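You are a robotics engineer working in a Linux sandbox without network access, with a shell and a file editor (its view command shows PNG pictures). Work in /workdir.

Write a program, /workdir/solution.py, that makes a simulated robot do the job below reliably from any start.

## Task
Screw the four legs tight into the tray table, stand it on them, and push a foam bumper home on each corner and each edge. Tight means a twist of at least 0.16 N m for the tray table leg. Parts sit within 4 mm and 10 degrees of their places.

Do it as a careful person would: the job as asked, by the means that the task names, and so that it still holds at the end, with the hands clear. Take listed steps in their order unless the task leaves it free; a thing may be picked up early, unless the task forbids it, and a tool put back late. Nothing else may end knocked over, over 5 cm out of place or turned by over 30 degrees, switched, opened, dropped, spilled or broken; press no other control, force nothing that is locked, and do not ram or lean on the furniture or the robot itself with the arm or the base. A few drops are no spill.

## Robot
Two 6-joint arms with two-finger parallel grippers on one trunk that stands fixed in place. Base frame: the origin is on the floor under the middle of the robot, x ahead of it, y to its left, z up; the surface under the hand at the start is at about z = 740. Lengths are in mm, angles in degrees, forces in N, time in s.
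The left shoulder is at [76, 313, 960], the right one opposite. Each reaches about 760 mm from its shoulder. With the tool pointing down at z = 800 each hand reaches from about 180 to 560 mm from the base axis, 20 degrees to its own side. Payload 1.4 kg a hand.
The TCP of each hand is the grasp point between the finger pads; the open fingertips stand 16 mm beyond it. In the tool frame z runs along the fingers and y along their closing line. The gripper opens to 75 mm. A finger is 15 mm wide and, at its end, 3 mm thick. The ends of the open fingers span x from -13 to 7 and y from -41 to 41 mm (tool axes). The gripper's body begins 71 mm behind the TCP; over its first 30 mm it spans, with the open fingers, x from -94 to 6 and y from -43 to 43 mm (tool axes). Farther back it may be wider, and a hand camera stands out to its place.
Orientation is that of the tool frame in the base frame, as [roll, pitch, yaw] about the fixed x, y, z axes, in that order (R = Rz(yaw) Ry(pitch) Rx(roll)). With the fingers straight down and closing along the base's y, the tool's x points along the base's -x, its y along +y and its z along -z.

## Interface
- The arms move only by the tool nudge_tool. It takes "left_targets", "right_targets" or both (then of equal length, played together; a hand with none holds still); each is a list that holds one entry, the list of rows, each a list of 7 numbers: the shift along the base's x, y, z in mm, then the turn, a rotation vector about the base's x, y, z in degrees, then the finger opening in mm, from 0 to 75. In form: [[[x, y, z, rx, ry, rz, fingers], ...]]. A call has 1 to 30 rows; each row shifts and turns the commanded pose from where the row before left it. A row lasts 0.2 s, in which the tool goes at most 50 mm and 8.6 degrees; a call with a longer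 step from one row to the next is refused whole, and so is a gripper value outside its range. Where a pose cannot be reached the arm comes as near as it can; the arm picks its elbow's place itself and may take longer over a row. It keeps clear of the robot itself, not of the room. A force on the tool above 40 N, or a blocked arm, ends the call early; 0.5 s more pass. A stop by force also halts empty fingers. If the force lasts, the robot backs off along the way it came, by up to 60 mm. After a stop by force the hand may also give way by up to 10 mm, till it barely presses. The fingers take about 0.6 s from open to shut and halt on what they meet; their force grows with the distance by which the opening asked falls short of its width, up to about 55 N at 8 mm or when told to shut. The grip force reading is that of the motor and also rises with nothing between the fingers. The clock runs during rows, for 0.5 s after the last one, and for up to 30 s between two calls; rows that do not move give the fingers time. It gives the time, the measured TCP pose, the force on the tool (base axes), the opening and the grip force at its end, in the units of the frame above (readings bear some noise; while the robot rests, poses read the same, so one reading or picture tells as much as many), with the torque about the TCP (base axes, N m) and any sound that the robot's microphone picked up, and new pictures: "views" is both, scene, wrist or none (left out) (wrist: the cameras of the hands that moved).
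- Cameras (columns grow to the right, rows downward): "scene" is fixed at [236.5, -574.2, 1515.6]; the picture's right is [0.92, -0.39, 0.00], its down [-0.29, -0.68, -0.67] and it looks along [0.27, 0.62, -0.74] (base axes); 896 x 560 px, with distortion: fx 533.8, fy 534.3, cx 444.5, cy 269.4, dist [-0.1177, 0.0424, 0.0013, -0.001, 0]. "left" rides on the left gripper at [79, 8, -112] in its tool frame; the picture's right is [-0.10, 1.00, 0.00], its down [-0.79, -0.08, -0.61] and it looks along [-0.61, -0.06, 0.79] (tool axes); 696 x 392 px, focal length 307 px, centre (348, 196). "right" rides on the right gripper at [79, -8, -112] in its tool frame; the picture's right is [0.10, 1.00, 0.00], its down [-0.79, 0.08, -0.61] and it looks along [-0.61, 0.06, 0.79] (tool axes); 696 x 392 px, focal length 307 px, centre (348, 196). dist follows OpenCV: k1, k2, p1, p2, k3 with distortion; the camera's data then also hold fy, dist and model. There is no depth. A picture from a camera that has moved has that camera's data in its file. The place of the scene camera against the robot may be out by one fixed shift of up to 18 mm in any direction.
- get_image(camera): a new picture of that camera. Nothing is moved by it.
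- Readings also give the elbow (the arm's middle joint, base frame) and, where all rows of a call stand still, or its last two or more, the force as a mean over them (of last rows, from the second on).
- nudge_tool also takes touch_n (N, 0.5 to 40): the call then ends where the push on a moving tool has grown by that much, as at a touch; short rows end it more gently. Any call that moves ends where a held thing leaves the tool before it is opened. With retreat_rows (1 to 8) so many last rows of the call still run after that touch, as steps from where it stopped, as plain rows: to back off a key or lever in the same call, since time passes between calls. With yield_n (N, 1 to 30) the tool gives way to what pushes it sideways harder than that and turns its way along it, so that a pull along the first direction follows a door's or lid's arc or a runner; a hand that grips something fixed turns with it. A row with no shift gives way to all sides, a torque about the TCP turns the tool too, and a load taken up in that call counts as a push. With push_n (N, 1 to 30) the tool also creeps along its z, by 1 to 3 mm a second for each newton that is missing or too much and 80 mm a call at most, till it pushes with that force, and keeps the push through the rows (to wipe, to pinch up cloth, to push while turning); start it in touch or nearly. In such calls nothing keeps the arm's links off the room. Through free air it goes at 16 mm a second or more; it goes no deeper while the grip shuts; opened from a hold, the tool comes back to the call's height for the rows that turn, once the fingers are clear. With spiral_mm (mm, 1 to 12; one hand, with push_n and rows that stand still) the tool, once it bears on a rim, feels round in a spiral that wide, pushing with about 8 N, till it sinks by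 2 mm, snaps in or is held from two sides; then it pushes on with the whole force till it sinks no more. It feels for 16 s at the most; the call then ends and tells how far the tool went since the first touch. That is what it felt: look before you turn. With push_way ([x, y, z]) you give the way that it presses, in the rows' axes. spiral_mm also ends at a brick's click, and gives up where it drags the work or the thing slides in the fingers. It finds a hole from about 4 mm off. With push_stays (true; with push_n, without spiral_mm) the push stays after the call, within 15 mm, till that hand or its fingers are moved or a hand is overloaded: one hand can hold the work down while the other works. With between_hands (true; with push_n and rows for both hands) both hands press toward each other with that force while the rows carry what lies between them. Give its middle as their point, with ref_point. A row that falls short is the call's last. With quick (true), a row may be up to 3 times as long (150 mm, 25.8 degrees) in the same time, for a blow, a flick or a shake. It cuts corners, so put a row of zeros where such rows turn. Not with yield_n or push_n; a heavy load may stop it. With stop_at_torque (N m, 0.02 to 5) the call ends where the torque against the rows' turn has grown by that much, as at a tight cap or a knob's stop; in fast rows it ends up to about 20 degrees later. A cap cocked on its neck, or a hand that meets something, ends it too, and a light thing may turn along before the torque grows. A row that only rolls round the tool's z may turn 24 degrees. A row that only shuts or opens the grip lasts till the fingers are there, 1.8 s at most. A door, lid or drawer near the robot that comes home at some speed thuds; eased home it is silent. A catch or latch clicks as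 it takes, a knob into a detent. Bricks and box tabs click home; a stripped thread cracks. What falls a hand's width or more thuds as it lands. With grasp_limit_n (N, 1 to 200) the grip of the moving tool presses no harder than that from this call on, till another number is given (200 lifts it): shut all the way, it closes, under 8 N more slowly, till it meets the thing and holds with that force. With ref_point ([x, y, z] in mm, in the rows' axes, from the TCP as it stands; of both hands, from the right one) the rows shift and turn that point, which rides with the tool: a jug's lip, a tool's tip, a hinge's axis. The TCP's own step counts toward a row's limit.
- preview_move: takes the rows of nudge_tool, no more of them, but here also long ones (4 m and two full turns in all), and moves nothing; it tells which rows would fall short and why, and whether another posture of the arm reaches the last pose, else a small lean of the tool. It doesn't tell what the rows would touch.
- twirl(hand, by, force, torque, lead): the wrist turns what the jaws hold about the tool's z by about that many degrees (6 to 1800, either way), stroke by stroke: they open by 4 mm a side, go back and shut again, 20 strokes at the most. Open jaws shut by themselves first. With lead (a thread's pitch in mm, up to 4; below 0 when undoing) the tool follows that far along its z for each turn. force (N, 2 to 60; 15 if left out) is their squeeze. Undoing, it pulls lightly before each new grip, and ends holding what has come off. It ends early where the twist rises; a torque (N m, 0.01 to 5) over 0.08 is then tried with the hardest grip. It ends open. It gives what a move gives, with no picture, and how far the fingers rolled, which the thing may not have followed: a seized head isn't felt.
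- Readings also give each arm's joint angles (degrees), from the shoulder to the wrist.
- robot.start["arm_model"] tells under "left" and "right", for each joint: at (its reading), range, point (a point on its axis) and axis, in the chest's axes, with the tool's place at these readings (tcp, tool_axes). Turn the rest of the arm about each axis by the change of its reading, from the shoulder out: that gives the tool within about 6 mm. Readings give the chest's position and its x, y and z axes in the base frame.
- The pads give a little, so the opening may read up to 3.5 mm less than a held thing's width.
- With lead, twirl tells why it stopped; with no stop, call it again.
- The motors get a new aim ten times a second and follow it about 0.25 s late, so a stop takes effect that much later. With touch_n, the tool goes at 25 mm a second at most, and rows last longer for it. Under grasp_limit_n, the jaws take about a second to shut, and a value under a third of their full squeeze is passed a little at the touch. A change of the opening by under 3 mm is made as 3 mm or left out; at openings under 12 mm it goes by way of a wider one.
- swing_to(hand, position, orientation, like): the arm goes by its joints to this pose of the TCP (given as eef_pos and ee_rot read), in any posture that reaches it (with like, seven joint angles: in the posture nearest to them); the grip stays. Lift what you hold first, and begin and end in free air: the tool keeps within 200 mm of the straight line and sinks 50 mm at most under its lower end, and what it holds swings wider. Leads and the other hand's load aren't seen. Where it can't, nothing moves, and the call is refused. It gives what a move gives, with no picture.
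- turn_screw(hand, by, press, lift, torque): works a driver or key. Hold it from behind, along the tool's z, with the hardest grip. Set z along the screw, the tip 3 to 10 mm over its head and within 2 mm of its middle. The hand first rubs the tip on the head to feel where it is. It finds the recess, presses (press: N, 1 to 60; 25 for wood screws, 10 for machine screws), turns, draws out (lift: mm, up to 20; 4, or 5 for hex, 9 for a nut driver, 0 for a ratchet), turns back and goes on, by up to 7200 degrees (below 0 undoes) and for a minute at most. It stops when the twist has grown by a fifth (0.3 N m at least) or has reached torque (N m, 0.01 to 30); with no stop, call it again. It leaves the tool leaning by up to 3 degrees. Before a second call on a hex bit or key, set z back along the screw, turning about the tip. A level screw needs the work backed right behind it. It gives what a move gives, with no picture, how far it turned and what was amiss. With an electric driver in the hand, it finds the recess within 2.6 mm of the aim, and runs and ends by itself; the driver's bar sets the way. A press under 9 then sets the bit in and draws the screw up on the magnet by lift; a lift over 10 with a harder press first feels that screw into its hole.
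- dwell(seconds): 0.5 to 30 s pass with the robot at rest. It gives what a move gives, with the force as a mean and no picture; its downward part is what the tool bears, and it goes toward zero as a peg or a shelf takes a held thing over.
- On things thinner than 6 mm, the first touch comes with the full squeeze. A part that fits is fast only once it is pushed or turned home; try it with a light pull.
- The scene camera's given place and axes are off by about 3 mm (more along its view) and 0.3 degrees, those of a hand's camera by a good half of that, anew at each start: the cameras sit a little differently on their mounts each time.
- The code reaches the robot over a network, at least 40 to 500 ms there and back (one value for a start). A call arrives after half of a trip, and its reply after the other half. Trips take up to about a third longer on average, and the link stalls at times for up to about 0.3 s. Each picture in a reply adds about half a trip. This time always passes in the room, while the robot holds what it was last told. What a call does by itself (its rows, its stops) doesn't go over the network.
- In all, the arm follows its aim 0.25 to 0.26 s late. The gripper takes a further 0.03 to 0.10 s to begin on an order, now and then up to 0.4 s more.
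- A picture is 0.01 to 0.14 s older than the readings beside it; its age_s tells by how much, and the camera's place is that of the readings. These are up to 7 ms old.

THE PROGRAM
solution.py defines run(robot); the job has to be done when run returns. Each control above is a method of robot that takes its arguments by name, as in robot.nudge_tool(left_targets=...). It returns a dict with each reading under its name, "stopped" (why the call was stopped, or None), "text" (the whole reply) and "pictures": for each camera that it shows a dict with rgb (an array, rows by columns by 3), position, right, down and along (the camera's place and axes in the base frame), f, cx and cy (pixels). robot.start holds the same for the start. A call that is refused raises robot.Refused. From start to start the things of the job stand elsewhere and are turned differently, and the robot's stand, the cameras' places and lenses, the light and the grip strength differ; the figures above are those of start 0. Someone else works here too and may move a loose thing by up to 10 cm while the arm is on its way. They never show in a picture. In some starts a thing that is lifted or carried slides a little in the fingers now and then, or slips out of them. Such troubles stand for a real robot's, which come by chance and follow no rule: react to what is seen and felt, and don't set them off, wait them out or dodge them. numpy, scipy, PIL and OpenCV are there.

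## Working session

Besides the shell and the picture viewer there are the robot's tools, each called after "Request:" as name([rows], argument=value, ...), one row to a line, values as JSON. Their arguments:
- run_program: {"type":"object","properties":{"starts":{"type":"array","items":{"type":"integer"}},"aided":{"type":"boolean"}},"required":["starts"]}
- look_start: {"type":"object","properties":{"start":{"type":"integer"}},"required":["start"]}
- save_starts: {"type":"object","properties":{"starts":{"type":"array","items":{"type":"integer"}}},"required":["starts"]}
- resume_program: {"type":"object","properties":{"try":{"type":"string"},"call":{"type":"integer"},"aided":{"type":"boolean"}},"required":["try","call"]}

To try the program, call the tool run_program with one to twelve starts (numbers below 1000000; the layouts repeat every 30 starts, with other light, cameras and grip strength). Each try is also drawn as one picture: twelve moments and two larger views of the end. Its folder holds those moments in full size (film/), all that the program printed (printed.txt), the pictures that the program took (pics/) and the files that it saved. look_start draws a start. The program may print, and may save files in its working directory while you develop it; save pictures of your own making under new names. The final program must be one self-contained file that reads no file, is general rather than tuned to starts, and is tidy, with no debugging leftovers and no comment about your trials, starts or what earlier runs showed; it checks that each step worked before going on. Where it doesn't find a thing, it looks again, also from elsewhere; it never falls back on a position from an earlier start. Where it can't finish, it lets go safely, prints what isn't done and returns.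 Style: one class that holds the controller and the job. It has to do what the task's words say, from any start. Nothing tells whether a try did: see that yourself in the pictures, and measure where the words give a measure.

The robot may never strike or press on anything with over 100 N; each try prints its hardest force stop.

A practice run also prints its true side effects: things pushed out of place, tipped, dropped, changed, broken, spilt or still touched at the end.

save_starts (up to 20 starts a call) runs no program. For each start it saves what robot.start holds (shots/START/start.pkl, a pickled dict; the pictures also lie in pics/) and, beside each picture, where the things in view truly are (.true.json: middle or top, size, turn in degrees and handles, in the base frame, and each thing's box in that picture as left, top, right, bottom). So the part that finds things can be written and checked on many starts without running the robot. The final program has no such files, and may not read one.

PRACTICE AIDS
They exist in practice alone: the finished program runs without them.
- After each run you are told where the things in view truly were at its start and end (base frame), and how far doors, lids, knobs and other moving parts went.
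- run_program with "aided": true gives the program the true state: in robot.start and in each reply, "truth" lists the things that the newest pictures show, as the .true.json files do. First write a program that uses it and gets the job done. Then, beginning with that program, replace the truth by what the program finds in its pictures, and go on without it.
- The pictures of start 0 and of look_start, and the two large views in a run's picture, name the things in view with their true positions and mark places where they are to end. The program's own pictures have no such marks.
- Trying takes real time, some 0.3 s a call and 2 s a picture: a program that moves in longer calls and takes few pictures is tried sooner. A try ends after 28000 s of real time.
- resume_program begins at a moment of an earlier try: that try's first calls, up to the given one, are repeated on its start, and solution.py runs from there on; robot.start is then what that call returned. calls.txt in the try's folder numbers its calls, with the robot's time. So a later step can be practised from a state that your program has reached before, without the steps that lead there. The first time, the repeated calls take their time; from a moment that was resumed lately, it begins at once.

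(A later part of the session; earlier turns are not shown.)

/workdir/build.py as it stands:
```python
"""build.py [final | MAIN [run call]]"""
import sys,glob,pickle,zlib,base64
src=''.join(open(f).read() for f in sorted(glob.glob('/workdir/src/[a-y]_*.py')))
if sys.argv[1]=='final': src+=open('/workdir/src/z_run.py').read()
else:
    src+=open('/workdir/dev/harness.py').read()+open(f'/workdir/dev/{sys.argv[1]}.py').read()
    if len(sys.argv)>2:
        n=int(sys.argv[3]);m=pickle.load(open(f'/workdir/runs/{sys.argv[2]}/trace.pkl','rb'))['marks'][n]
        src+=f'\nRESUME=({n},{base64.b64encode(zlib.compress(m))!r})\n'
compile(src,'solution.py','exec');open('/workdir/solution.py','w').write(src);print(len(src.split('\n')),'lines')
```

```bash
cd /workdir; cat src/f_handling.py src/g_legs.py; cat dev/m_legs.py
```

```text
    def viewpoint(self, hand, points, ignore, away=170, facing=None, unlike=None):
        """Joint angles from which the hand's camera sees these points well, and their cost."""
        arm, middle, count = self.arms[hand], points.mean(0), 5000
        spots = middle + self.random.uniform((-260, -260, 30), (200, 260, 280), (count, 3))
        yaw, lean, side, roll = self.random.uniform((-25, -5, -30, -110), (25, 60, 30, 110), (count, 4)).T
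        poses = shift(*spots.T) @ pointing_down(heading(spots - BASE[hand]) + yaw, lean, side) @ spin(2, roll)
        joints, costs = self.rate(hand, poses[:, None])
        joints, costs, cameras = (part[np.isfinite(costs)] for part in (joints[:, 0], costs, poses @ arm.lens))
        mask = gripper_mask(hand, arm.opening, arm.size)
        mask[:12] = mask[:, :20] = mask[:, -20:] = True
        shown = sample(mask.astype(np.uint8), project(arm, cameras, points), smooth=False, border=1) == 0
        eyes = cameras[:, :3, 3]
        costs = costs / 4 + np.abs(length(eyes - middle) - away) / 60 + np.abs(joints - arm.joints).max(1) / 60
        if facing is not None:
            costs += 8 * np.maximum(0.72 - unit(eyes - middle) @ facing, 0)
        if unlike is not None:
            costs += 8 * np.maximum(unit(eyes - middle) @ unit(unlike - middle) - 0.75, 0)
        best = np.argsort(costs - 12 * shown.mean(1))[:80]
        if not len(best):
            return None, np.inf
        spheres = self.spheres_of([name for name in self.things if name not in ignore])
        sight = points - eyes[best, None]
        offsets = spheres[:, :3] - eyes[best, None]
        along = np.clip(unit(sight) @ np.swapaxes(offsets, 1, 2), 0, length(sight)[..., None] - 8)
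        misses = length(offsets[:, None] - along[..., None] * unit(sight)[:, :, None]) - spheres[:, 3] + 3
        costs = costs[best] + 12 * (1 - (shown[best] & (misses.min(2) > 0)).mean(1))
        costs[self.arm_clearance(hand, joints[best], arm.opening, other=False) < 28] = np.inf
        return joints[best[np.argmin(costs)]], costs.min()

    def look_at(self, points, ignore, hands=HANDS, **wishes):
        """Looks at some points with whichever free hand sees them best."""
        options = {hand: self.viewpoint(hand, points, ignore, **wishes)
                   for hand in hands if not self.arms[hand].held}
        hand = min(options, key=lambda hand: options[hand][1])
        if not np.isfinite(options[hand][1]):
            raise RuntimeError("no place to look from")
        self.travel(hand, options[hand][0], hold=2)
        return self.look(hand)

    def inspect(self, name, **wishes):
        """Looks at a thing; tells whether it is where it was believed to be."""
        points = carry(self.place(name), SHAPES[self.things[name].kind].probes[:14])
        return self.is_seen(name, self.look_at(points, [name] + self.riders(name), **wishes))

    def is_seen(self, name, support):
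        return name in support and support[name].share > 0.62 and support[name].worst > 0.45

    def find(self, name):
        """Looks for a thing that isn't where it was: near its last place, then all over the desk."""
        last, views = self.place(name)[:3, 3] * [1, 1, 0] + BOARD_TOP * Z, self.views[-1:]
        self.put(name, shift(*last - 100 * Z), np.ones(6))
        self.things[name].lost = True
        board = self.place("board")[:3, 3]
        spots = [last, last] + sorted((board + [x, y, 0] for x in (-80, 150) for y in (330, 0, -330)),
                                      key=lambda spot: length(spot - last))
        for spot in spots:
            eye = self.camera(views[-1].hand)[:3, 3] if views else None
            self.look_at(spot + block((-110, 0, 110), (-110, 0, 110), [15]), [name], away=300, unlike=eye)
            views.append(self.views[-1])
            if len(views) > 1 and self.search(name, views) and self.inspect(name):
                return
        self.things[name].lost = True
        raise RuntimeError(f"the {name} was not found")

    def confirm(self, name, **wishes):
        """Makes sure of where a thing is."""
        if self.things[name].lost or not self.inspect(name, **wishes) and not self.inspect(name):
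            self.find(name)

    # ---------------------------------------------------------------------------------- handling

    def resting_places(self, name, rests, room):
        """Poses in which a thing could be put down on the board or the tray, with room round it."""
        kind, board = SHAPES[self.things[name].kind], self.place("board")
        spots = carry(board, block(np.arange(-150, 151, 25), np.arange(-400, 401, 25), [50]))
        spots[:, 2] = self.ground(spots)
        poses = (shift(*spots.T)[:, None] @ rests).reshape(-1, 4, 4)
        spheres = placed_spheres(poses, kind.spheres[::2])
        rim = (spheres[:, :, None, :3] + 26 * block((-1, 1), (-1, 1), [0])).reshape(len(poses), -1, 3)
        is_level = np.abs(self.ground(rim * [1, 1, 0] + 999 * Z) - spots[:, 2:].repeat(len(rests), 0)) < 1
        studs = np.c_[carry(self.place("tray"), STUDS), np.full(4, 8)]
        gaps = np.minimum(self.clearance(spheres, [name, "tray"], floor=False), between(spheres, studs))
        return poses[is_level.all(1) & (gaps > room)]

    def off_the_ground(self, name, grasps, opening):
        """How far each grasp has to be drawn back for the hand to stay off the ground."""
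        poses = self.place(name) @ grasps
        spheres = placed_spheres(poses, hand_spheres(opening))
        lowest = (spheres[..., 2] - spheres[..., 3] - self.ground(spheres[..., :3])).min(-1)
        return np.maximum(2.6 - lowest, 0) / np.maximum(-poses[:, 2, 2], 0.05)

    def plan_move(self, name, hands, grasps, costs, opening, targets, target_costs):
        """The best hand, grasp and target for moving a thing, or None."""
        best, least = None, np.inf
        for hand in hands if len(targets) else ():
            picks = self.feasible(hand, (self.place(name) @ grasps)[:, None] @ WITHDRAWING, costs,
                                  opening, [name], margin=1.5, enough=150)
            fine = np.flatnonzero(np.isfinite(picks))
            if not len(fine):
                continue
            grasp, target = self.random.choice(fine, 30000), self.random.integers(len(targets), size=30000)
            poses = targets[target] @ grasps[grasp]
            poses = np.concatenate([poses[:, None] @ WITHDRAWING, shift(0, 0, 30) @ poses[:, None]], 1)
            totals = self.feasible(hand, poses, picks[grasp] + target_costs[target], opening, [name], 1.5)
            i = np.argmin(totals)
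            if totals[i] < least:
                least = totals[i]
                best = SimpleNamespace(hand=hand, grasp=grasps[grasp[i]], target=targets[target[i]], cost=least)
        return best

    def reach(self, hand, name, grasp, opening, back=WITHDRAWING[1]):
        """Brings the open fingers round a thing; the grasp is given in the thing's frame."""
        self.arms[hand].opening = opening
        before = self.place(name) @ grasp
        self.travel(hand, self.joints_for(hand, before @ back), hold=2)
        support = self.look(hand)
        if name in support and support[name].share < 0.45 and self.things[name].seat is None:
            self.things[name].lost = True
        if self.things[name].lost:
            raise RuntimeError(f"the {name} is not where it was")
        pose = self.place(name) @ grasp
        miss = difference(pose, before)
        if length(miss[:3]) > 9 or length(miss[3:]) > 10:
            raise RuntimeError(f"the {name} has moved")
        self.glide(hand, straight(pose @ back, pose, 4), 0.5)

    def clasp(self, hand, name, width, squeeze=200):
        """Shuts the fingers on a thing that is this wide."""
        if abs(self.grip(hand, 0, grasp_limit_n=squeeze) - width + 1) > 4:
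            self.release(hand, width + 20)
            self.loosen(name, (6, 6, 1, 2, 2, 6))
            raise RuntimeError(f"the {hand} hand missed the {name}")
        self.arms[hand].held = name

    def pick_up(self, hand, name, grasp, opening, width, squeeze=200):
        """Grips a thing, lifts it and sees how it sits in the fingers."""
        self.reach(hand, name, grasp, opening)
        self.clasp(hand, name, width, squeeze)
        self.attach(name, hand)
        self.loosen(name, (0.7, 3, 0.7, 4, 1, 4), self.place(hand))
        self.constrain(name, hand, self.place(hand), difference(np.eye(4), self.things[name].pose @ grasp),
                       [np.inf, 0.3, np.inf, 0.3, np.inf, 0.3])
        self.glide(hand, shift(0, 0, 35) @ self.place(hand), 0.5)

    def holding(self, hand, pose):
        """The pose of the tool that gives the thing in it this pose."""
        return pose @ inverse(self.things[self.arms[hand].held].pose)

    def check_hold(self, hand):
        """Looks at what the hand holds, which may have slid in the fingers."""
        name = self.arms[hand].held
        self.loosen(name, (0.5, 0.1, 0.5, 0.1, 0.7, 0.1), self.place(hand))
        self.look(hand)
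        if self.arms[hand].width < 3:
            raise RuntimeError(f"the {name} slipped out of the fingers")

    def set_down(self, hand, target, opening):
        """Puts down what the hand holds."""
        name = self.arms[hand].held
        self.travel(hand, self.joints_for(hand, self.holding(hand, shift(0, 0, 25) @ target)), hold=2)
        self.check_hold(hand)
        self.glide(hand, self.holding(hand, shift(0, 0, np.array([12, 5, 0, -2.5])) @ target), 0.3)
        self.attach(name, None)
        self.loosen(name, (1.5, 1.5, 2, 3, 3, 3))
        self.release(hand, opening)
        if abs(target[2, 2]) > 0.99:
            self.stands_upright(name)
        else:
            self.touches_ground(name)

    def release(self, hand, opening, back=WITHDRAWING[1]):
        """Opens the fingers and draws them back."""
        self.arms[hand].held = None
        self.glide(hand, self.place(hand) @ back, 0.7, hold=0, fingers=(opening, None))

    # -------------------------------------------------------------------------------------- legs

    def leg_grasps(self, name):
        """Grasps across a leg from all sides but below, in its frame, with their costs."""
        turns = spin(2, self.random.uniform(0, 360, 8000)) @ spin(1, self.random.uniform(0, 360, 8000))
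        poses = self.place(name) @ turns
        turns = turns[(poses[:, 2, 2] < -0.3) & (np.abs(poses[:, 2, 1]) < 0.7)].repeat(8, 0)
        along = self.random.uniform(-52, 52, len(turns))
        grasps = shift(0, 0, along) @ turns
        depth = self.off_the_ground(name, grasps, GRASP_OPENING)
        behind = (LEG_HALF + along * np.sign(turns[:, 2, 2])) * np.abs(turns[:, 2, 2]) - depth
        costs = depth / 8 + 4 * (self.place(name) @ turns)[:, 2, 1] ** 2 + (along / 52) ** 4
        keep = (depth < 12) & (behind < 50)
        return (grasps @ shift(0, 0, -depth))[keep], costs[keep]

    def top_grasp(self, hand, name):
        """The best grasp from above on the foot of a standing leg, or None."""
        grasps = shift(0, 0, LEG_HALF - TOP_GRIP) @ pointing_down(np.arange(0, 360, 7.5))
        costs = self.feasible(hand, (self.place(name) @ grasps)[:, None] @ WITHDRAWING, 0, LEG_OPENING, [name])
        return grasps[np.argmin(costs)] if np.isfinite(costs.min()) else None

    def stand_up(self, name, hand):
        """Stands a leg on its bored end near this hand, or lays it so that this can be done next."""
        grasps, costs = self.leg_grasps(name)
        turns = spin(2, np.arange(0, 360, 15))
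        spots = self.resting_places(name, shift(0, 0, [LEG_HALF]), 28)
        distance = length((spots[:, :3, 3] - BASE[hand])[:, :2])
        spots, distance = (part[(distance > 260) & (distance < 480)] for part in (spots, distance))
        plan = self.plan_move(name, HANDS, grasps, costs + 3 * grasps[:, 2, 2] + 3, GRASP_OPENING,
                              (spots[:, None] @ turns).reshape(-1, 4, 4),
                              np.repeat(np.maximum(distance - 430, 0) / 30, len(turns)))
        if plan is None or plan.cost > 9:
            lying = self.resting_places(name, turns @ shift(0, 0, 15) @ spin(1, 90.9), 14)
            outward = (lying[:, :3, 3] - BASE["left"]) * [1, 1, 0]
            wishes = 3 * (1 + (unit(outward) * lying[:, :3, 2]).sum(1)) + np.abs(length(outward) - 430) / 60
            lying, wishes = (part[np.argsort(wishes)[:150]] for part in (lying, wishes))
            rolled = (lying[:, None] @ turns).reshape(-1, 4, 4)
            plan = self.plan_move(name, HANDS, grasps, costs, GRASP_OPENING, rolled,
                                  wishes.repeat(len(turns))) or plan
        if plan is None:
            return False
        self.pick_up(plan.hand, name, plan.grasp, GRASP_OPENING, 30)
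        self.set_down(plan.hand, plan.target, GRASP_OPENING)
        return True

    def stud(self, index):
        return carry(self.place("tray"), STUDS)[index]

    def over_stud(self, hand, index, height, rolls):
        """Tool poses that point down at a stud from this height, at these rolls about it."""
        stud = self.stud(index)
        return shift(*stud + height * Z) @ pointing_down(heading(stud - BASE[hand]) + rolls)

    def bore(self, name, index):
        """Where the bored end of a leg is, as seen from the foot of a stud."""
        return (self.place(name) @ shift(0, 0, -LEG_HALF))[:3, 3] - self.stud(index)

    def set_on_stud(self, hand, name, index):
        """Takes a standing leg by its foot and taps it down on a stud till it slips over."""
        def lowered_to(height):
            poses = self.holding(hand, shift(*self.stud(index)) @ shift(0, 0, LEG_HALF + np.asarray(height)))
            turn = heading(self.stud(index) - BASE[hand]) + 70 - heading(-poses[..., :3, 0])
            return shift(*self.stud(index)) @ spin(2, turn) @ shift(*-self.stud(index)) @ poses

        self.pick_up(hand, name, self.top_grasp(hand, name), LEG_OPENING, 29)
        self.travel(hand, self.joints_for(hand, lowered_to(34)), hold=2)
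        rings = [(0, 4), (1.4, 6), (2.7, 10)]
        for rings in (rings[:2], rings):
            self.check_hold(hand)
            correction, way = np.zeros(3), lowered_to([36, 36, 27, 18, 8.5])
            for spot in (radius * spin(2, 360 * i / count)[:3, 0] for radius, count in rings for i in range(count)):
                path = self.joints_for(hand, shift(*spot + correction) @ way)
                path[:, 4:], path[:2, 0] = self.arms[hand].aim[4:], path[:2, 0] + [-1.2, -0.6]
                self.drive({hand: path}, 0.22, 1, {hand: 0})
                miss = self.bore(name, index)
                if miss[2] < 12.5:
                    self.glide(hand, shift(0, 0, 1 - miss[2]) @ self.place(hand), 0.2, 1)
                    if self.bore(name, index)[2] < 10:
                        self.seat(name, index, shift(*STUDS[index] + (LEG_HALF + 5) * Z))
                        self.things[name].turned = 0
                        return
                correction[:2] += 0.8 * np.clip(spot - miss, -6, 6)[:2]
            self.glide(hand, lowered_to(28), 0.3)
        raise RuntimeError(f"the {name} didn't find its stud")

    def seat(self, name, index, pose):
        """From now on a part has this pose on the tray."""
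        self.put(name, self.place("tray") @ pose, np.zeros(6))
        thing = self.things[name]
        thing.pose, thing.parent, thing.seat = pose, "tray", index
        self.loosen(name, (0.3, 0.3, 1.5, 0.3, 0.3, 0.3))

    def twist_felt(self, hand):
        return self.reply[hand + "_ft_torque"][2]

    def screw_in(self, hand, name):
        """Turns a leg down its stud, the last of it in small steps, till it bears well over the twist asked."""
        leg = self.things[name]

        def turning(first, last, height=-1.5):
            return self.over_stud(hand, leg.seat, 2 * LEG_HALF - TOP_GRIP + 2 + height,
                                  np.linspace(first, last, int(abs(last - first) / 8) + 2)[1:])

        rolls = np.arange(110, -111, -5.0)
        rolls = rolls[slack(self.joints_for(hand, self.over_stud(hand, leg.seat, 110, rolls))) > 2]
        if len(rolls) < 18:
            raise RuntimeError(f"the {name} is out of reach")
        self.park(OTHER[hand])
        roll = wrapped(heading(-self.place(hand)[:3, 0]) - heading(self.stud(leg.seat) - BASE[hand]))
        self.clasp(hand, name, 29, 28)
        twist = 0
        for step in range(90):
            if roll - rolls[-1] < 12:
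                self.glide(hand, turning(roll, rolls[0], 1), 2.2, 1, fingers=(LEG_OPENING, 0))
                roll = rolls[0]
                if abs(self.arms[hand].width - 28) > 4:
                    self.things[name].lost = leg.turned < 300
                    raise RuntimeError(f"the {hand} hand lost the {name}")
            turn = min(max(THREAD - 35 - leg.turned, 5 if twist > 0.12 else 11), roll - rolls[-1])
            leg = self.things[name]
            leg.turned, roll = leg.turned + turn, roll - turn
            self.exert({hand: (turning(roll + turn, roll), np.zeros(3))}, 2 if turn > 12 else 0.7)
            twist = self.twist_felt(hand)
            if twist > 0.33 and turn < 12:
                self.seat(name, leg.seat, shift(*STUDS[leg.seat] + (LEG_HALF + 0.3) * Z))
                self.done.add(name)
                break
            if twist > 0.2 and turn >= 12:
                leg.turned = max(leg.turned, THREAD)
        self.release(hand, LEG_OPENING)
        self.loosen("tray", (3, 3, 0, 0, 0, 1.5))

    def reachable_studs(self, motion=np.eye(4)):
        """For each stud its nearer hand, and how far beyond that hand's reach it lies."""
        studs = carry(motion @ self.place("tray"), STUDS)
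        distances = np.array([length((studs - BASE[hand])[..., :2]) for hand in HANDS])
        return distances.argmin(0), np.maximum(distances.min(0) - 462, 0)

    def next_leg_step(self):
        """Does whatever brings the legs nearer to being tight on their studs."""
        nearer, beyond = self.reachable_studs()
        for name in LEGS:
            index = self.things[name].seat
            if index is not None and name not in self.done:
                hand = HANDS[nearer[index]]
                self.reach(hand, name, self.top_grasp(hand, name), LEG_OPENING)
                return self.screw_in(hand, name)
        taken = [self.things[name].seat for name in LEGS]
        loose = [name for name in LEGS if self.things[name].seat is None]
        studs = sorted((index for index in range(4) if index not in taken and beyond[index] == 0),
                       key=lambda index: (-nearer[index], -self.stud(index)[0]))
        if not studs:
            return self.shift_tray()
        for index in studs:
            hand = HANDS[nearer[index]]
            for name in loose:
                if self.place(name)[2, 2] > 0.97 and self.top_grasp(hand, name) is not None:
                    self.set_on_stud(hand, name, index)
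                    return self.screw_in(hand, name)
        slab = placed_spheres(self.place("tray"), SHAPES["tray"].spheres)
        loose.sort(key=lambda name: self.place(name)[0, 3] / 3 + between(self.spheres_of([name]), slab))
        for name in loose:
            self.confirm(name)
            if self.stand_up(name, HANDS[nearer[studs[0]]]):
                return None
        raise RuntimeError("no loose leg is within reach")

    # ------------------------------------------------------------------------ moving the whole tray

    def table_parts(self):
        return ["tray"] + self.riders("tray")

    def plan_both_hands(self, legs, ways, costs, motions, opening):
        """The best ways, one for each hand, on which the hands hold two legs and keep apart."""
        options = []
        for hand, name in zip(HANDS, legs):
            others = [part for part in self.table_parts() if part != name]
            totals = self.feasible(hand, ways[hand], costs[hand], opening, [name], 3, carried=(others, motions))
            best = np.argsort(totals)[:min(24, np.isfinite(totals).sum())]
            if not len(best):
                return None
            spheres = self.spheres_at(hand, self.joints_for(hand, ways[hand][best]), opening)
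            options.append((best, totals[best], spheres[..., 2 * len(FINGER_SPHERES):, :]))
        (left, left_costs, left_spheres), (right, right_costs, right_spheres) = options
        gaps = between(left_spheres[:, None], right_spheres[None]).min(-1)
        totals = np.where(gaps > 12, left_costs[:, None] + right_costs + 40 / np.maximum(gaps, 1), np.inf)
        i, j = np.unravel_index(np.argmin(totals), totals.shape)
        if np.isfinite(totals[i, j]):
            return {"left": ways["left"][left[i]], "right": ways["right"][right[j]]}
        return None

    def take_legs(self, legs, ways, squeeze):
        """Each hand grips its leg; the first two poses of its way lead in to the grasp."""
        grasps = {hand: inverse(self.place(name)) @ ways[hand][1] for hand, name in zip(HANDS, legs)}
        for hand, name in zip(HANDS, legs):
            self.reach(hand, name, grasps[hand], LEG_OPENING, inverse(ways[hand][1]) @ ways[hand][0])
            self.clasp(hand, name, 29, squeeze)

    def shift_tray(self):
        """Slides the tray by two of its legs to where the free studs are in reach and it lies across."""
        tray, board = self.place("tray"), self.place("board")
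        taken = [self.things[name].seat for name in LEGS]
        skew = wrapped(90 - heading(tray[:3, 0]), 180)
        turns = np.r_[skew * np.array([0, 0.33, 0.67, 1]), skew - 180 * np.sign(skew)]
        x, y, turn = grid(np.arange(max(board[0, 3] - 130, 330), 440, 15), board[1, 3] + np.arange(-120, 121, 15), turns)
        share = np.linspace(0, 1, 7)
        motions = (shift(np.outer(x - tray[0, 3], share), np.outer(y - tray[1, 3], share), 0) @ shift(*tray[:3, 3])
                   @ spin(2, np.outer(turn, share)) @ shift(*-tray[:3, 3]))
        free = [index for index in range(4) if index not in taken]
        beyond = self.reachable_studs(shift(8, 0, 0) @ motions[:, -1])[1][:, free]
        rim = np.concatenate([block(np.linspace(-153, 153, 14), (-103, 103), [6]),
                              block((-153, 153), np.linspace(-103, 103, 10), [6])])
        rim = placed_spheres(motions[:, 1:] @ tray, np.c_[rim, np.full(len(rim), 12)])
        gaps = self.gap_from([name for name in self.things if name not in self.table_parts()], rim).min(-1)
        costs = ((beyond > 0).sum(1) * 3 + beyond.sum(1) / 20 + np.abs(wrapped(turn - skew, 180)) / 8
                 + np.maximum(12 - gaps, 0) / 4 + length(np.c_[x - tray[0, 3], y - tray[1, 3]]) / 100)
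        mounted = [name for name in LEGS if name in self.done]
        pairs = sorted(((a, b) for a in mounted for b in mounted if a != b),
                       key=lambda pair: self.place(pair[1])[1, 3] - self.place(pair[0])[1, 3])[:3]
        order = np.argsort(costs)
        for goal in np.r_[order[:4], order[4:200:10]]:
            steps = np.concatenate([motions[goal, :1], motions[goal], motions[goal, -1:]])
            for legs in pairs:
                ways, leanings = {}, {}
                for hand, name in zip(HANDS, legs):
                    yaw, lean = grid(np.arange(0, 360, 15), np.arange(-30, 51, 10))
                    grasps = self.place(name) @ shift(0, 0, LEG_HALF - TOP_GRIP) @ pointing_down(yaw, lean)
                    ways[hand], leanings[hand] = steps @ grasps[:, None], np.abs(lean) / 25
                    ways[hand][:, [0, -1]] = ways[hand][:, [0, -1]] @ WITHDRAWING[1]
                ways = self.plan_both_hands(legs, ways, leanings, steps, LEG_OPENING)
                if ways:
                    return self.drag(legs, ways, motions[goal])
        raise RuntimeError("the tray can't be slid into reach")

    def drag(self, legs, ways, motions):
        """Slides the tray along by two legs, pulling as hard as its friction asks."""
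        self.take_legs(legs, ways, 10)
        tray, starts = self.place("tray"), np.array([self.place(hand)[:3, 3] for hand in HANDS])
        corners = carry(motions @ tray, block((-120, 120), (-85, 85), [0]))
        rubbing = unit(np.diff(corners, axis=0)) * TRAY_FRICTION / 4
        grips = carry(motions[1:], starts)
        span, middle = grips[:, 0] - grips[:, 1], grips.mean(1, keepdims=True)
        couple = np.cross(np.cross(corners[1:] - middle, rubbing).sum(1) * Z, span) / length(span)[:, None] ** 2
        self.exert({hand: (motions[1:] @ self.place(hand), rubbing.sum(1) / 2 + SIDE[hand] * couple)
                    for hand in HANDS}, 0.3, 2)
        self.relax(*HANDS)
        ends = np.array([self.place(hand)[:3, 3] for hand in HANDS])
        turn = spin(2, heading(ends[0] - ends[1]) - heading(starts[0] - starts[1]))
        self.things["tray"].pose = shift(*ends.mean(0)[:2], 0) @ turn @ shift(*-starts.mean(0)[:2], 0) @ tray
        self.loosen("tray", (5, 5, 0, 0, 0, 2.5))
        for hand in HANDS:
            self.release(hand, LEG_OPENING + 10)
        self.confirm("tray")

def main(a):
    if not a.things: a.survey(); a.mark('surveyed')
    for i in range(22):
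        if a.done>=set(LEGS): break
        a.next_leg_step()
    L('tray',a.place('tray')[:3,3],heading(a.place('tray')[:3,0]),a.done)
```

```bash
cd /workdir; cat dev/sim.py dev/mock.py dev/simx.py dev/lib.py dev/ov.py dev/jl.py; ls runs
```

```text
"""sim.py MAIN state...   (state: start number of /tmp/sv, or run:call) kinematic dry run without pictures"""
exec(open('/workdir/dev/lib.py').read())
VERB='-v' in sys.argv
import collections
class Fake:
    class Refused(Exception): pass
    def __init__(s,a): s.a=a
    def __getattr__(s,name):
        def call(**k):
            _REC.n+=1;_REC.t+=.6;d=collections.defaultdict(lambda:[0,0,0]);d['stopped']=None;d['text']=''
            if _REC.n>3000: raise SystemExit('too many calls')
            for h in HANDS:
                arm=s.a.arms[h];d[h+'_joint angles']=to_readings(h,arm.aim);d[h+'_grip_width']=max(arm.opening,s.a.fake_width.get(h,0) if arm.opening<1 else 0)
                for r in k.get(h+'_targets',[[]])[0]: assert max(length(np.array(r[:3]))/50,length(np.array(r[3:6]))/8.6)<=(3 if k.get('quick') else 1),r
            _REC.t+=.2*max(len(k.get(h+'_targets',[[]])[0]) for h in HANDS)
            return d
        return call
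class Sim(Dev):
    def look(s,hand):
        s.pics+=1;_REC.n+=1;_REC.t+=1.1
        return {n:SimpleNamespace(pixels=300,share=1,worst=1) for n in s.things}
    def survey(s): pass
    def clasp(s,hand,name,width,*a,**k):
        s.fake_width[hand]=width-1;return super().clasp(hand,name,width,*a,**k)
    def learn_friction(s,*a): pass
def sim_state(x):
    a=Sim.__new__(Sim);a.views=[];a.trace=[];a.marks={}
    if ':' in x: r,n=x.split(':');_load(a,pickle.loads(run_of(r)['marks'][int(n)]))
    else: _load(a,pickle.load(open(f'/workdir/dev/sv/sv{x}.pkl','rb')))
    a.robot=Fake(a);a.pics=0;a.fake_width={h:x.width for h,x in a.arms.items() if x.held}
    for arm in a.arms.values(): arm.size=(392,696);arm.focal=307;arm.centre=np.array([347.5,195.5])
    return a
_REC=SimpleNamespace(n=0,t=0,truth=None)
if os.path.exists('/workdir/dev/simx.py'): exec(open('/workdir/dev/simx.py').read())
if __name__=='__main__' and sys.argv[0].endswith('sim.py'):
    exec(open(f'/workdir/dev/{sys.argv[1]}.py').read())
    for x in [x for x in sys.argv[2:] if x!='-v']:
        a=sim_state(x);_REC.n=_REC.t=0;t=time.time()
        try: main(a)
        except BaseException: print(_tb.format_exc()[-900:])
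        print('==',x,'calls',_REC.n,'pics',a.pics,'t',round(_REC.t),'cpu',round(time.time()-t),flush=True)
import sys,pickle,json,numpy as np,time,os,signal
sys.path.insert(0,'/workdir/dev')
from plib import fk,ik,canon,uncanon,mat,rpy,Rot
class Mock:
    class Refused(Exception): pass
    def __init__(s,n):
        s.start=pickle.load(open(f'/workdir/shots/{n}/start.pkl','rb'));th={}
        for c in('scene','left','right'):
            for t in json.load(open(f'/workdir/shots/{n}/pics/000_{c}.true.json'))['things']: th[t['name'],tuple(t['centre'])]=t
        s.start['truth']=list(th.values());s.d=dict(s.start);s.n=0
        s.P={h:(np.array(s.d[h+'_eef_pos']),mat(s.d[h+'_ee_rot'])) for h in('left','right')}
    def rep(s,pics=False):
        s.n+=1;d=dict(s.d);d['time']=s.n
        for h,(p,R) in s.P.items():
            q=ik(h,p,R);d[h+'_eef_pos']=list(p);d[h+'_ee_rot']=list(rpy(R));d[h+'_mean force']=[0,0,0]
            if q is not None: d[h+'_joint angles']=uncanon(h,q)
        if not pics: d['pictures']={}
        return d
    def nudge_tool(s,views=None,**k):
        for h in('left','right'):
            for r in k.get(h+'_targets',[[]])[0]:
                assert np.linalg.norm(r[:3])<=50 and np.linalg.norm(r[3:6])<=8.6 and 0<=r[6]<=75,r
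                p,R=s.P[h];s.P[h]=(p+r[:3],Rot.from_rotvec(r[3:6],degrees=True).as_matrix()@R);s.d[h+'_grip_width']=r[6]
            assert len(k.get(h+'_targets',[[]])[0])<=30
        return s.rep(views)
    def swing_to(s,hand,position,orientation,like=None): s.P[hand]=(np.array(position),mat(orientation));return s.rep()
    def get_image(s,camera): return dict(stopped=None,text='',truth=s.start['truth'],pictures={camera:s.start['pictures'][camera]})
    def __getattr__(s,n): return lambda **k:s.rep()
if __name__=='__main__':
    os.makedirs('/tmp/mock',exist_ok=True);os.chdir('/tmp/mock');g={'__name__':'sol'};exec(open('/workdir/solution.py').read(),g)
    for n in sys.argv[1:]: m=Mock(int(n));t=time.time();g['run'](m);print('MOCK DONE calls',m.n,'cpu',time.time()-t)
def _tw(s,hand): return 0.4*(s.things[s.arms[hand].held].turned>1440)
Sim.twist_felt=_tw
import sys,pickle,json,time,glob,os
os.chdir('/tmp')
src=''.join(open(f).read() for f in sorted(glob.glob('/workdir/src/[a-y]_*.py')))+open('/workdir/dev/harness.py').read()
exec(src)
os.chdir('/workdir')
def L(*a): 
    if VERB: print(*a)
VERB=False
def run_of(r): return pickle.load(open(f'/workdir/runs/{r}/trace.pkl','rb'))
def with_pics(r,d):
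    files=sorted(glob.glob(f'/workdir/runs/{r}/pics/*_*.png'))
    byhand={h:[f for f in files if f.endswith(h+'.png') and not os.path.basename(f).startswith('000')] for h in HANDS+('scene',)}
    for c in d['calls']:
        for h,p in c['pictures'].items():
            if byhand[h]: p['file']=byhand[h].pop(0)
    return d
def rgb_of(p): return cv2.imread(p['file'])[...,::-1].copy()
class Replay:
    class Refused(Exception): pass
    def __init__(s,r):
        s.d=with_pics(r,run_of(r));s.start=s.d['start'];s.i=0
    def __getattr__(s,name):
        def call(**k):
            c=dict(s.d['calls'][s.i]);s.i+=1
            assert c['call'][0]==name
            c['pictures']={h:dict(p,rgb=rgb_of(p)) for h,p in c['pictures'].items()}
            return c
        return call
def state_at(d,n,pick=None):
    a=Dev.__new__(Dev);a.views=[];a.trace=[];a.marks={};_load(a,pickle.loads(d['marks'][n]));return a
def all_truth(d,upto=10**9):
    T={}
    for c in [d['start']]+[c for c in d['calls'] if c['n']<=upto]:
        for t in c.get('truth') or []: T[t['name'],tuple(np.round(np.array(t['centre'])/8))]=t
    return list(T.values())
def compare(a,T):
    B=[t for t in T if 'board' in t['name']][0];b=a.place('board');Bt=shift(*B['centre'][:2],746)@spin(2,wrapped(B['yaw']+90,180));out=[]
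    for n in PARTS+['leaflet']:
        if n not in a.things or a.things[n].lost: out.append(f'{_short(n)}:MISSING');continue
        k=a.things[n].kind;M=Bt@inverse(b)@a.place(n);c=_centre(k,M)
        if k=='leaflet': c=M[:3,3]+[0,0,133]
        TT=[t for t in T if t['name']==_NAMES.get(k,'tray table leaflet')]
        if not TT: continue
        t=min(TT,key=lambda t:length(c-t['centre']));e=c-t['centre']
        if k=='leg':
            tilt=np.degrees(np.arccos(M[2,2]));ang=wrapped(heading(M[:3,2])-t['yaw']+90) if 10<t['tilt']<170 else 0
            out.append(f"{_short(n)}:{e[0]:.0f},{e[1]:.0f},{e[2]:.0f}/{tilt-t['tilt']:.0f}")
        elif k in('long bumper','short bumper'):
            if length(e)>2.5 or M[1,1]<.99: out.append(f"{_short(n)}:{e.round(0)} slot {M[:3,1].round(1)}")
        elif length(e)>(2.5 if k!='leaflet' else 12): out.append(f"{_short(n)}:{e.round(0)}")
    return ' '.join(out)+f" board {(b[:2,3]-Bt[:2,3]).round(0)}"
def overlay(a,view,rgb,sc=2):
    im=cv2.resize(np.clip(rgb[...,::-1]*1.2,0,255).astype(np.uint8),None,fx=sc,fy=sc,interpolation=cv2.INTER_CUBIC)
    cam=a.camera(view.hand)
    for name,(P,n,col,sp,by) in a.outlines(view,[k for k,t in a.things.items() if not t.lost]).items():
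        px=project(view,cam,carry(a.place(name),P));d,f=find_edges(view,px,n,col,by,np.full(len(P),2.6))
        for u,ok in zip(px,f&(np.abs(d)<1.6)): cv2.circle(im,(int((u[0]+.5)*sc),int((u[1]+.5)*sc)),1,(0,255,0) if ok else (0,0,255),-1)
    return im
"""ov.py RUN n1 n2 ... [s=scale] [c=x0,y0,x1,y1] [k=columns]"""
exec(open('/workdir/dev/lib.py').read())
r=sys.argv[1];d=with_pics(r,run_of(r));opt=dict(x.split('=') for x in sys.argv[2:] if '=' in x);ims=[];sc=int(opt.get('s',1))
for n in [int(x) for x in sys.argv[2:] if '=' not in x]:
    for m,h,st in d['trace']:
        if m!=n: continue
        st=pickle.loads(st);st['cov']=None;a=Dev.__new__(Dev);_load(a,st);p=[c for c in d['calls'] if c['n']==n][0]['pictures'][h];p['rgb']=rgb_of(p)
        im=overlay(a,a.view_of(h,p),p['rgb'],sc) if 'raw' not in opt else cv2.resize(p['rgb'][...,::-1],None,fx=sc,fy=sc,interpolation=cv2.INTER_CUBIC)
        if 'c' in opt: x0,y0,x1,y1=[int(v)*sc for v in opt['c'].split(',')];im=im[y0:y1,x0:x1].copy()
        cv2.putText(im,f'{n}{h[0]}',(5,20),0,.7,(255,255,255),2);ims.append(im)
k=int(opt.get('k',2));ims+=[0*ims[0]]*(-len(ims)%k)
cv2.imwrite('pics/o.png',np.vstack([np.hstack(ims[i:i+k]) for i in range(0,len(ims),k)]))
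"""jl.py RUN hand n0 n1: commands and readings per call"""
exec(open('/workdir/dev/lib.py').read())
np.set_printoptions(precision=2,suppress=True,linewidth=200,formatter={'float':lambda v:f'{v:6.2f}'})
d=run_of(sys.argv[1]);h=sys.argv[2];P=None;q0=None;D=[];c0=None
for c in d['calls']:
    name,k=c['call'];E=shift(*c[h+'_eef_pos']);E[:3,:3]=Rotation.from_euler('xyz',c[h+'_ee_rot'],True).as_matrix();q=solve(h,E);qr=from_readings(h,c[h+'_joint angles']);D.append(np.r_[q-qr,difference(E,tool(h,qr))[:3]])
    if name=='swing_to' and k['hand']==h: P=shift(*k['position']);P[:3,:3]=Rotation.from_euler('xyz',k['orientation'],True).as_matrix()
    if P is None: continue
    rows=k.get(h+'_targets',[[]])[0]
    for r in rows: P=moved(P,r[:6])
    cmd=solve(h,P)
    if int(sys.argv[3])<=c['n']<=int(sys.argv[4]) and q0 is not None and np.abs(cmd-c0).max()+np.abs(q-q0).max()>.01: print(c['n'],len(rows),'dc',cmd-c0,'dq',q-q0,'lag',cmd-q)
    q0,c0=q,cmd
print(np.mean(D,0),np.std(D,0))
002_start1
004_start0
005_start16
005_start22
006_start16
006_start22
007_start0
007_start1
007_start12
007_start14
007_start16
007_start17
007_start19
007_start22
007_start25
007_start5
007_start8
007_start9
008_start22
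009_start22
010_start22
011_start22
012_start22
013_start22
014_start22
015_start22
```

```bash
cd /workdir; python3 dev/sim.py m_legs 22 && python3 build.py m_legs 010_start22 12
```

```text
== 22 calls 151 pics 17 t 449 cpu 5
1928 lines
```

Request:
resume_program(try="010_start22", call=12, aided=true)

```text
start 22: the program ran to its end; ended at 472 s after 127 calls; force stops 0; side effects: none; picture: runs/016_start22/film.png
truly, at the start (base frame, mm): tray table top middle [360.0, 10.0, 760.0], turned -90.0 degrees; tray table leg middle [498.0, 287.0, 761.0], turned 95.0 degrees; tray table leg middle [468.0, 377.0, 761.0], turned -96.0 degrees; tray table leg middle [446.0, 215.0, 811.0], turned 16.0 degrees; tray table leg middle [507.0, 191.0, 762.0], turned -177.0 degrees; corner bumper middle [321.0, 244.0, 762.0], turned 45.0 degrees; corner bumper middle [321.0, 344.0, 762.0], turned 45.0 degrees; corner bumper middle [231.0, 244.0, 762.0], turned 45.0 degrees; corner bumper middle [231.0, 344.0, 762.0], turned 45.0 degrees; long edge bumper middle [360.0, -211.0, 762.0], turned 0.0 degrees; short edge bumper middle [280.0, -336.0, 762.0], turned 0.0 degrees; long edge bumper middle [360.0, -273.0, 762.0], turned 0.0 degrees; short edge bumper middle [440.0, -336.0, 762.0], turned 0.0 degrees; work board middle [360.0, 10.0, 743.0], turned -90.0 degrees; tray table leaflet middle [710.0, 101.0, 873.0], turned -87.0 degrees
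truly, at the end (base frame, mm): tray table top middle [357.0, 13.0, 760.0], turned -92.0 degrees; tray table leg middle [498.0, 287.0, 761.0], turned 95.0 degrees; tray table leg middle [286.0, -102.0, 825.0], turned -113.0 degrees; tray table leg middle [428.0, 127.0, 825.0], turned 72.0 degrees; tray table leg middle [420.0, -106.0, 825.0], turned -129.0 degrees; corner bumper middle [321.0, 244.0, 762.0], turned 45.0 degrees; corner bumper middle [321.0, 344.0, 762.0], turned 45.0 degrees; corner bumper middle [231.0, 244.0, 762.0], turned 45.0 degrees; corner bumper middle [231.0, 344.0, 762.0], turned 45.0 degrees; long edge bumper middle [360.0, -211.0, 762.0], turned 0.0 degrees; short edge bumper middle [280.0, -335.0, 762.0], turned 0.0 degrees; long edge bumper middle [360.0, -273.0, 762.0], turned 0.0 degrees; short edge bumper middle [440.0, -336.0, 762.0], turned 0.0 degrees; work board middle [360.0, 10.0, 743.0], turned -90.0 degrees; tray table leaflet middle [710.0, 101.0, 873.0], turned -87.0 degrees
Traceback (most recent call last):
  File "solution.py", line 1914, in run
    try: main(a)
         ~~~~^^^
  File "solution.py", line 1924, in main
    a.next_leg_step()
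    ~~~~~~~~~~~~~~~^^
  File "solution.py", line 1726, in next_leg_step
    raise RuntimeError("no loose leg is within reach")
RuntimeError: no loose leg is within reach

calls 139 time 471.8 cpu 10 wall 564
```

```bash
cd /workdir; cut -c1-190 runs/016_start22/log.txt | grep -v "twist\|  grip" | head -150
```

```text
[12 0] MARK set_on_stud left leg 4 3
[12 0] MARK pick_up left leg 4 29
[14 38]   look left innov 3.5 0.38 let:46/0.53/0.59
[19 50]   look left innov 0.8 0.27 let:493/0.50/0.37 le4:252/0.99/0.98 le4(array([-0.8, -0.7,  1.9]), 75.0, 0)
[20 53]   bore [ 4.9  1.3 14.8] ([431.0, 128.0, 839.0], 74.0, 1)
[21 56]   bore [-0.7 -1.2 14.6] ([426.0, 125.0, 839.0], 74.0, 0)
[22 59]   bore [-0.4 -1.3 14.6] ([427.0, 125.0, 839.0], 74.0, 0)
[23 62]   bore [-0.7 -0.1 11. ] ([426.0, 127.0, 835.0], 74.0, 0)
[24 64]   bore [ 0.1 -0.1  5.8] ([427.0, 127.0, 830.0], 74.0, 0)
[24 64] MARK screw_in left leg 4
[48 160]   look left innov 6.5 0.74 let:404/0.28/0.15
[48 160] MARK stand_up leg 3 right
[48 160]   plan leg 3 left 3.9 slant 59 at [-0.3  2.  -9.2] to [ 359.2 -110.   823.6] [0. 0. 1.]
[48 160] MARK pick_up left leg 3 30
[50 166]   look left innov 4.4 0.64 let:150/0.43/0.35! le4:330/0.83/0.41
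[53 173] MARK set_down left
[55 181]   look left innov 4.2 0.52 lo2:344/0.80/0.51 le3:262/1.00/1.00 le3(array([-3. ,  5.1,  2. ]), 171.0, 1)
[57 186] MARK set_on_stud right leg 3 2
[57 186] MARK pick_up right leg 3 29
[60 198]   look right innov 1.2 0.23 le3:342/0.61/0.51
[65 209]   look right innov 1.4 0.38 le3:246/0.37/0.37 le3(array([ 0.2, -3.6,  0.1]), -128.0, 1)
[66 212]   bore [ 1.8  4.6 15. ] ([428.0, -95.0, 839.0], -127.0, 2)
[67 215]   bore [-1.3 -3.   8.9] ([425.0, -102.0, 833.0], -128.0, 1)
[68 217]   bore [-0.1 -2.7  6. ] ([425.0, -103.0, 830.0], -128.0, 0)
[68 217] MARK screw_in right leg 3
[90 306]   look left innov 1.2 0.22 
[90 306] MARK stand_up leg 2 right
[90 306]   plan leg 2 None
[90 306]   plan leg 2 None
[92 311]   look left innov 1.7 0.24 le2:102/0.84/0.58
[92 311] MARK stand_up leg 1 right
[92 311]   plan leg 1 left 4.1 slant 53 at [-0.2  3.5 26.5] to [383.2 -33.9 823.6] [0. 0. 1.]
[92 311] MARK pick_up left leg 1 30
[94 316]   look left innov 3.5 0.48 bod:386/0.72/0.47
[97 323] MARK set_down left
[101 337]   look left innov 2.4 0.39 le1:266/0.98/0.97 le3:466/0.59/0.51 le1(array([-0.3, -0.1,  4.3]), -149.0, 1)
[103 342] MARK set_on_stud right leg 1 1
[103 342] MARK pick_up right leg 1 29
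[107 356]   look right innov 2.2 0.24 
[112 366]   look right innov 1.4 0.24 le1:243/0.70/0.65 le3:292/0.76/0.49 le1(array([ 2.1, -0.6,  2.8]), -113.0, 1)
[113 369]   bore [ 2.   4.7 17.2] ([290.0, -99.0, 839.0], -112.0, 1)
[114 373]   bore [ 2.1 -1.8 16.9] ([289.0, -105.0, 839.0], -113.0, 1)
[115 376]   bore [ 1.  -2.5 17. ] ([288.0, -105.0, 839.0], -112.0, 1)
[116 379]   bore [-0.1 -0.4  8.1] ([287.0, -103.0, 830.0], -112.0, 0)
[117 381]   bore [ 0.  -0.6  8. ] ([287.0, -103.0, 830.0], -112.0, 0)
[117 381] MARK screw_in right leg 1
[139 472]   look left innov 2.8 0.39 le1:230/0.89/0.52
[139 472] MARK stand_up leg 2 left
[139 472]   plan leg 2 None
[139 472]   plan leg 2 None
[139 472] Traceback (most recent call last):
  File "solution.py", line 1914, in run
    try: main(a)
         ~~~~^^^
  File "solution.py", line 1924, in main
    a.next_leg_step()
    ~~~~~~~~~~~~~~~^^
  File "solution.py", line 1726, in next_leg_step
    raise RuntimeError("no loose leg is within reach")
RuntimeError: no loose leg is within reach

[139 472] MARK end
```

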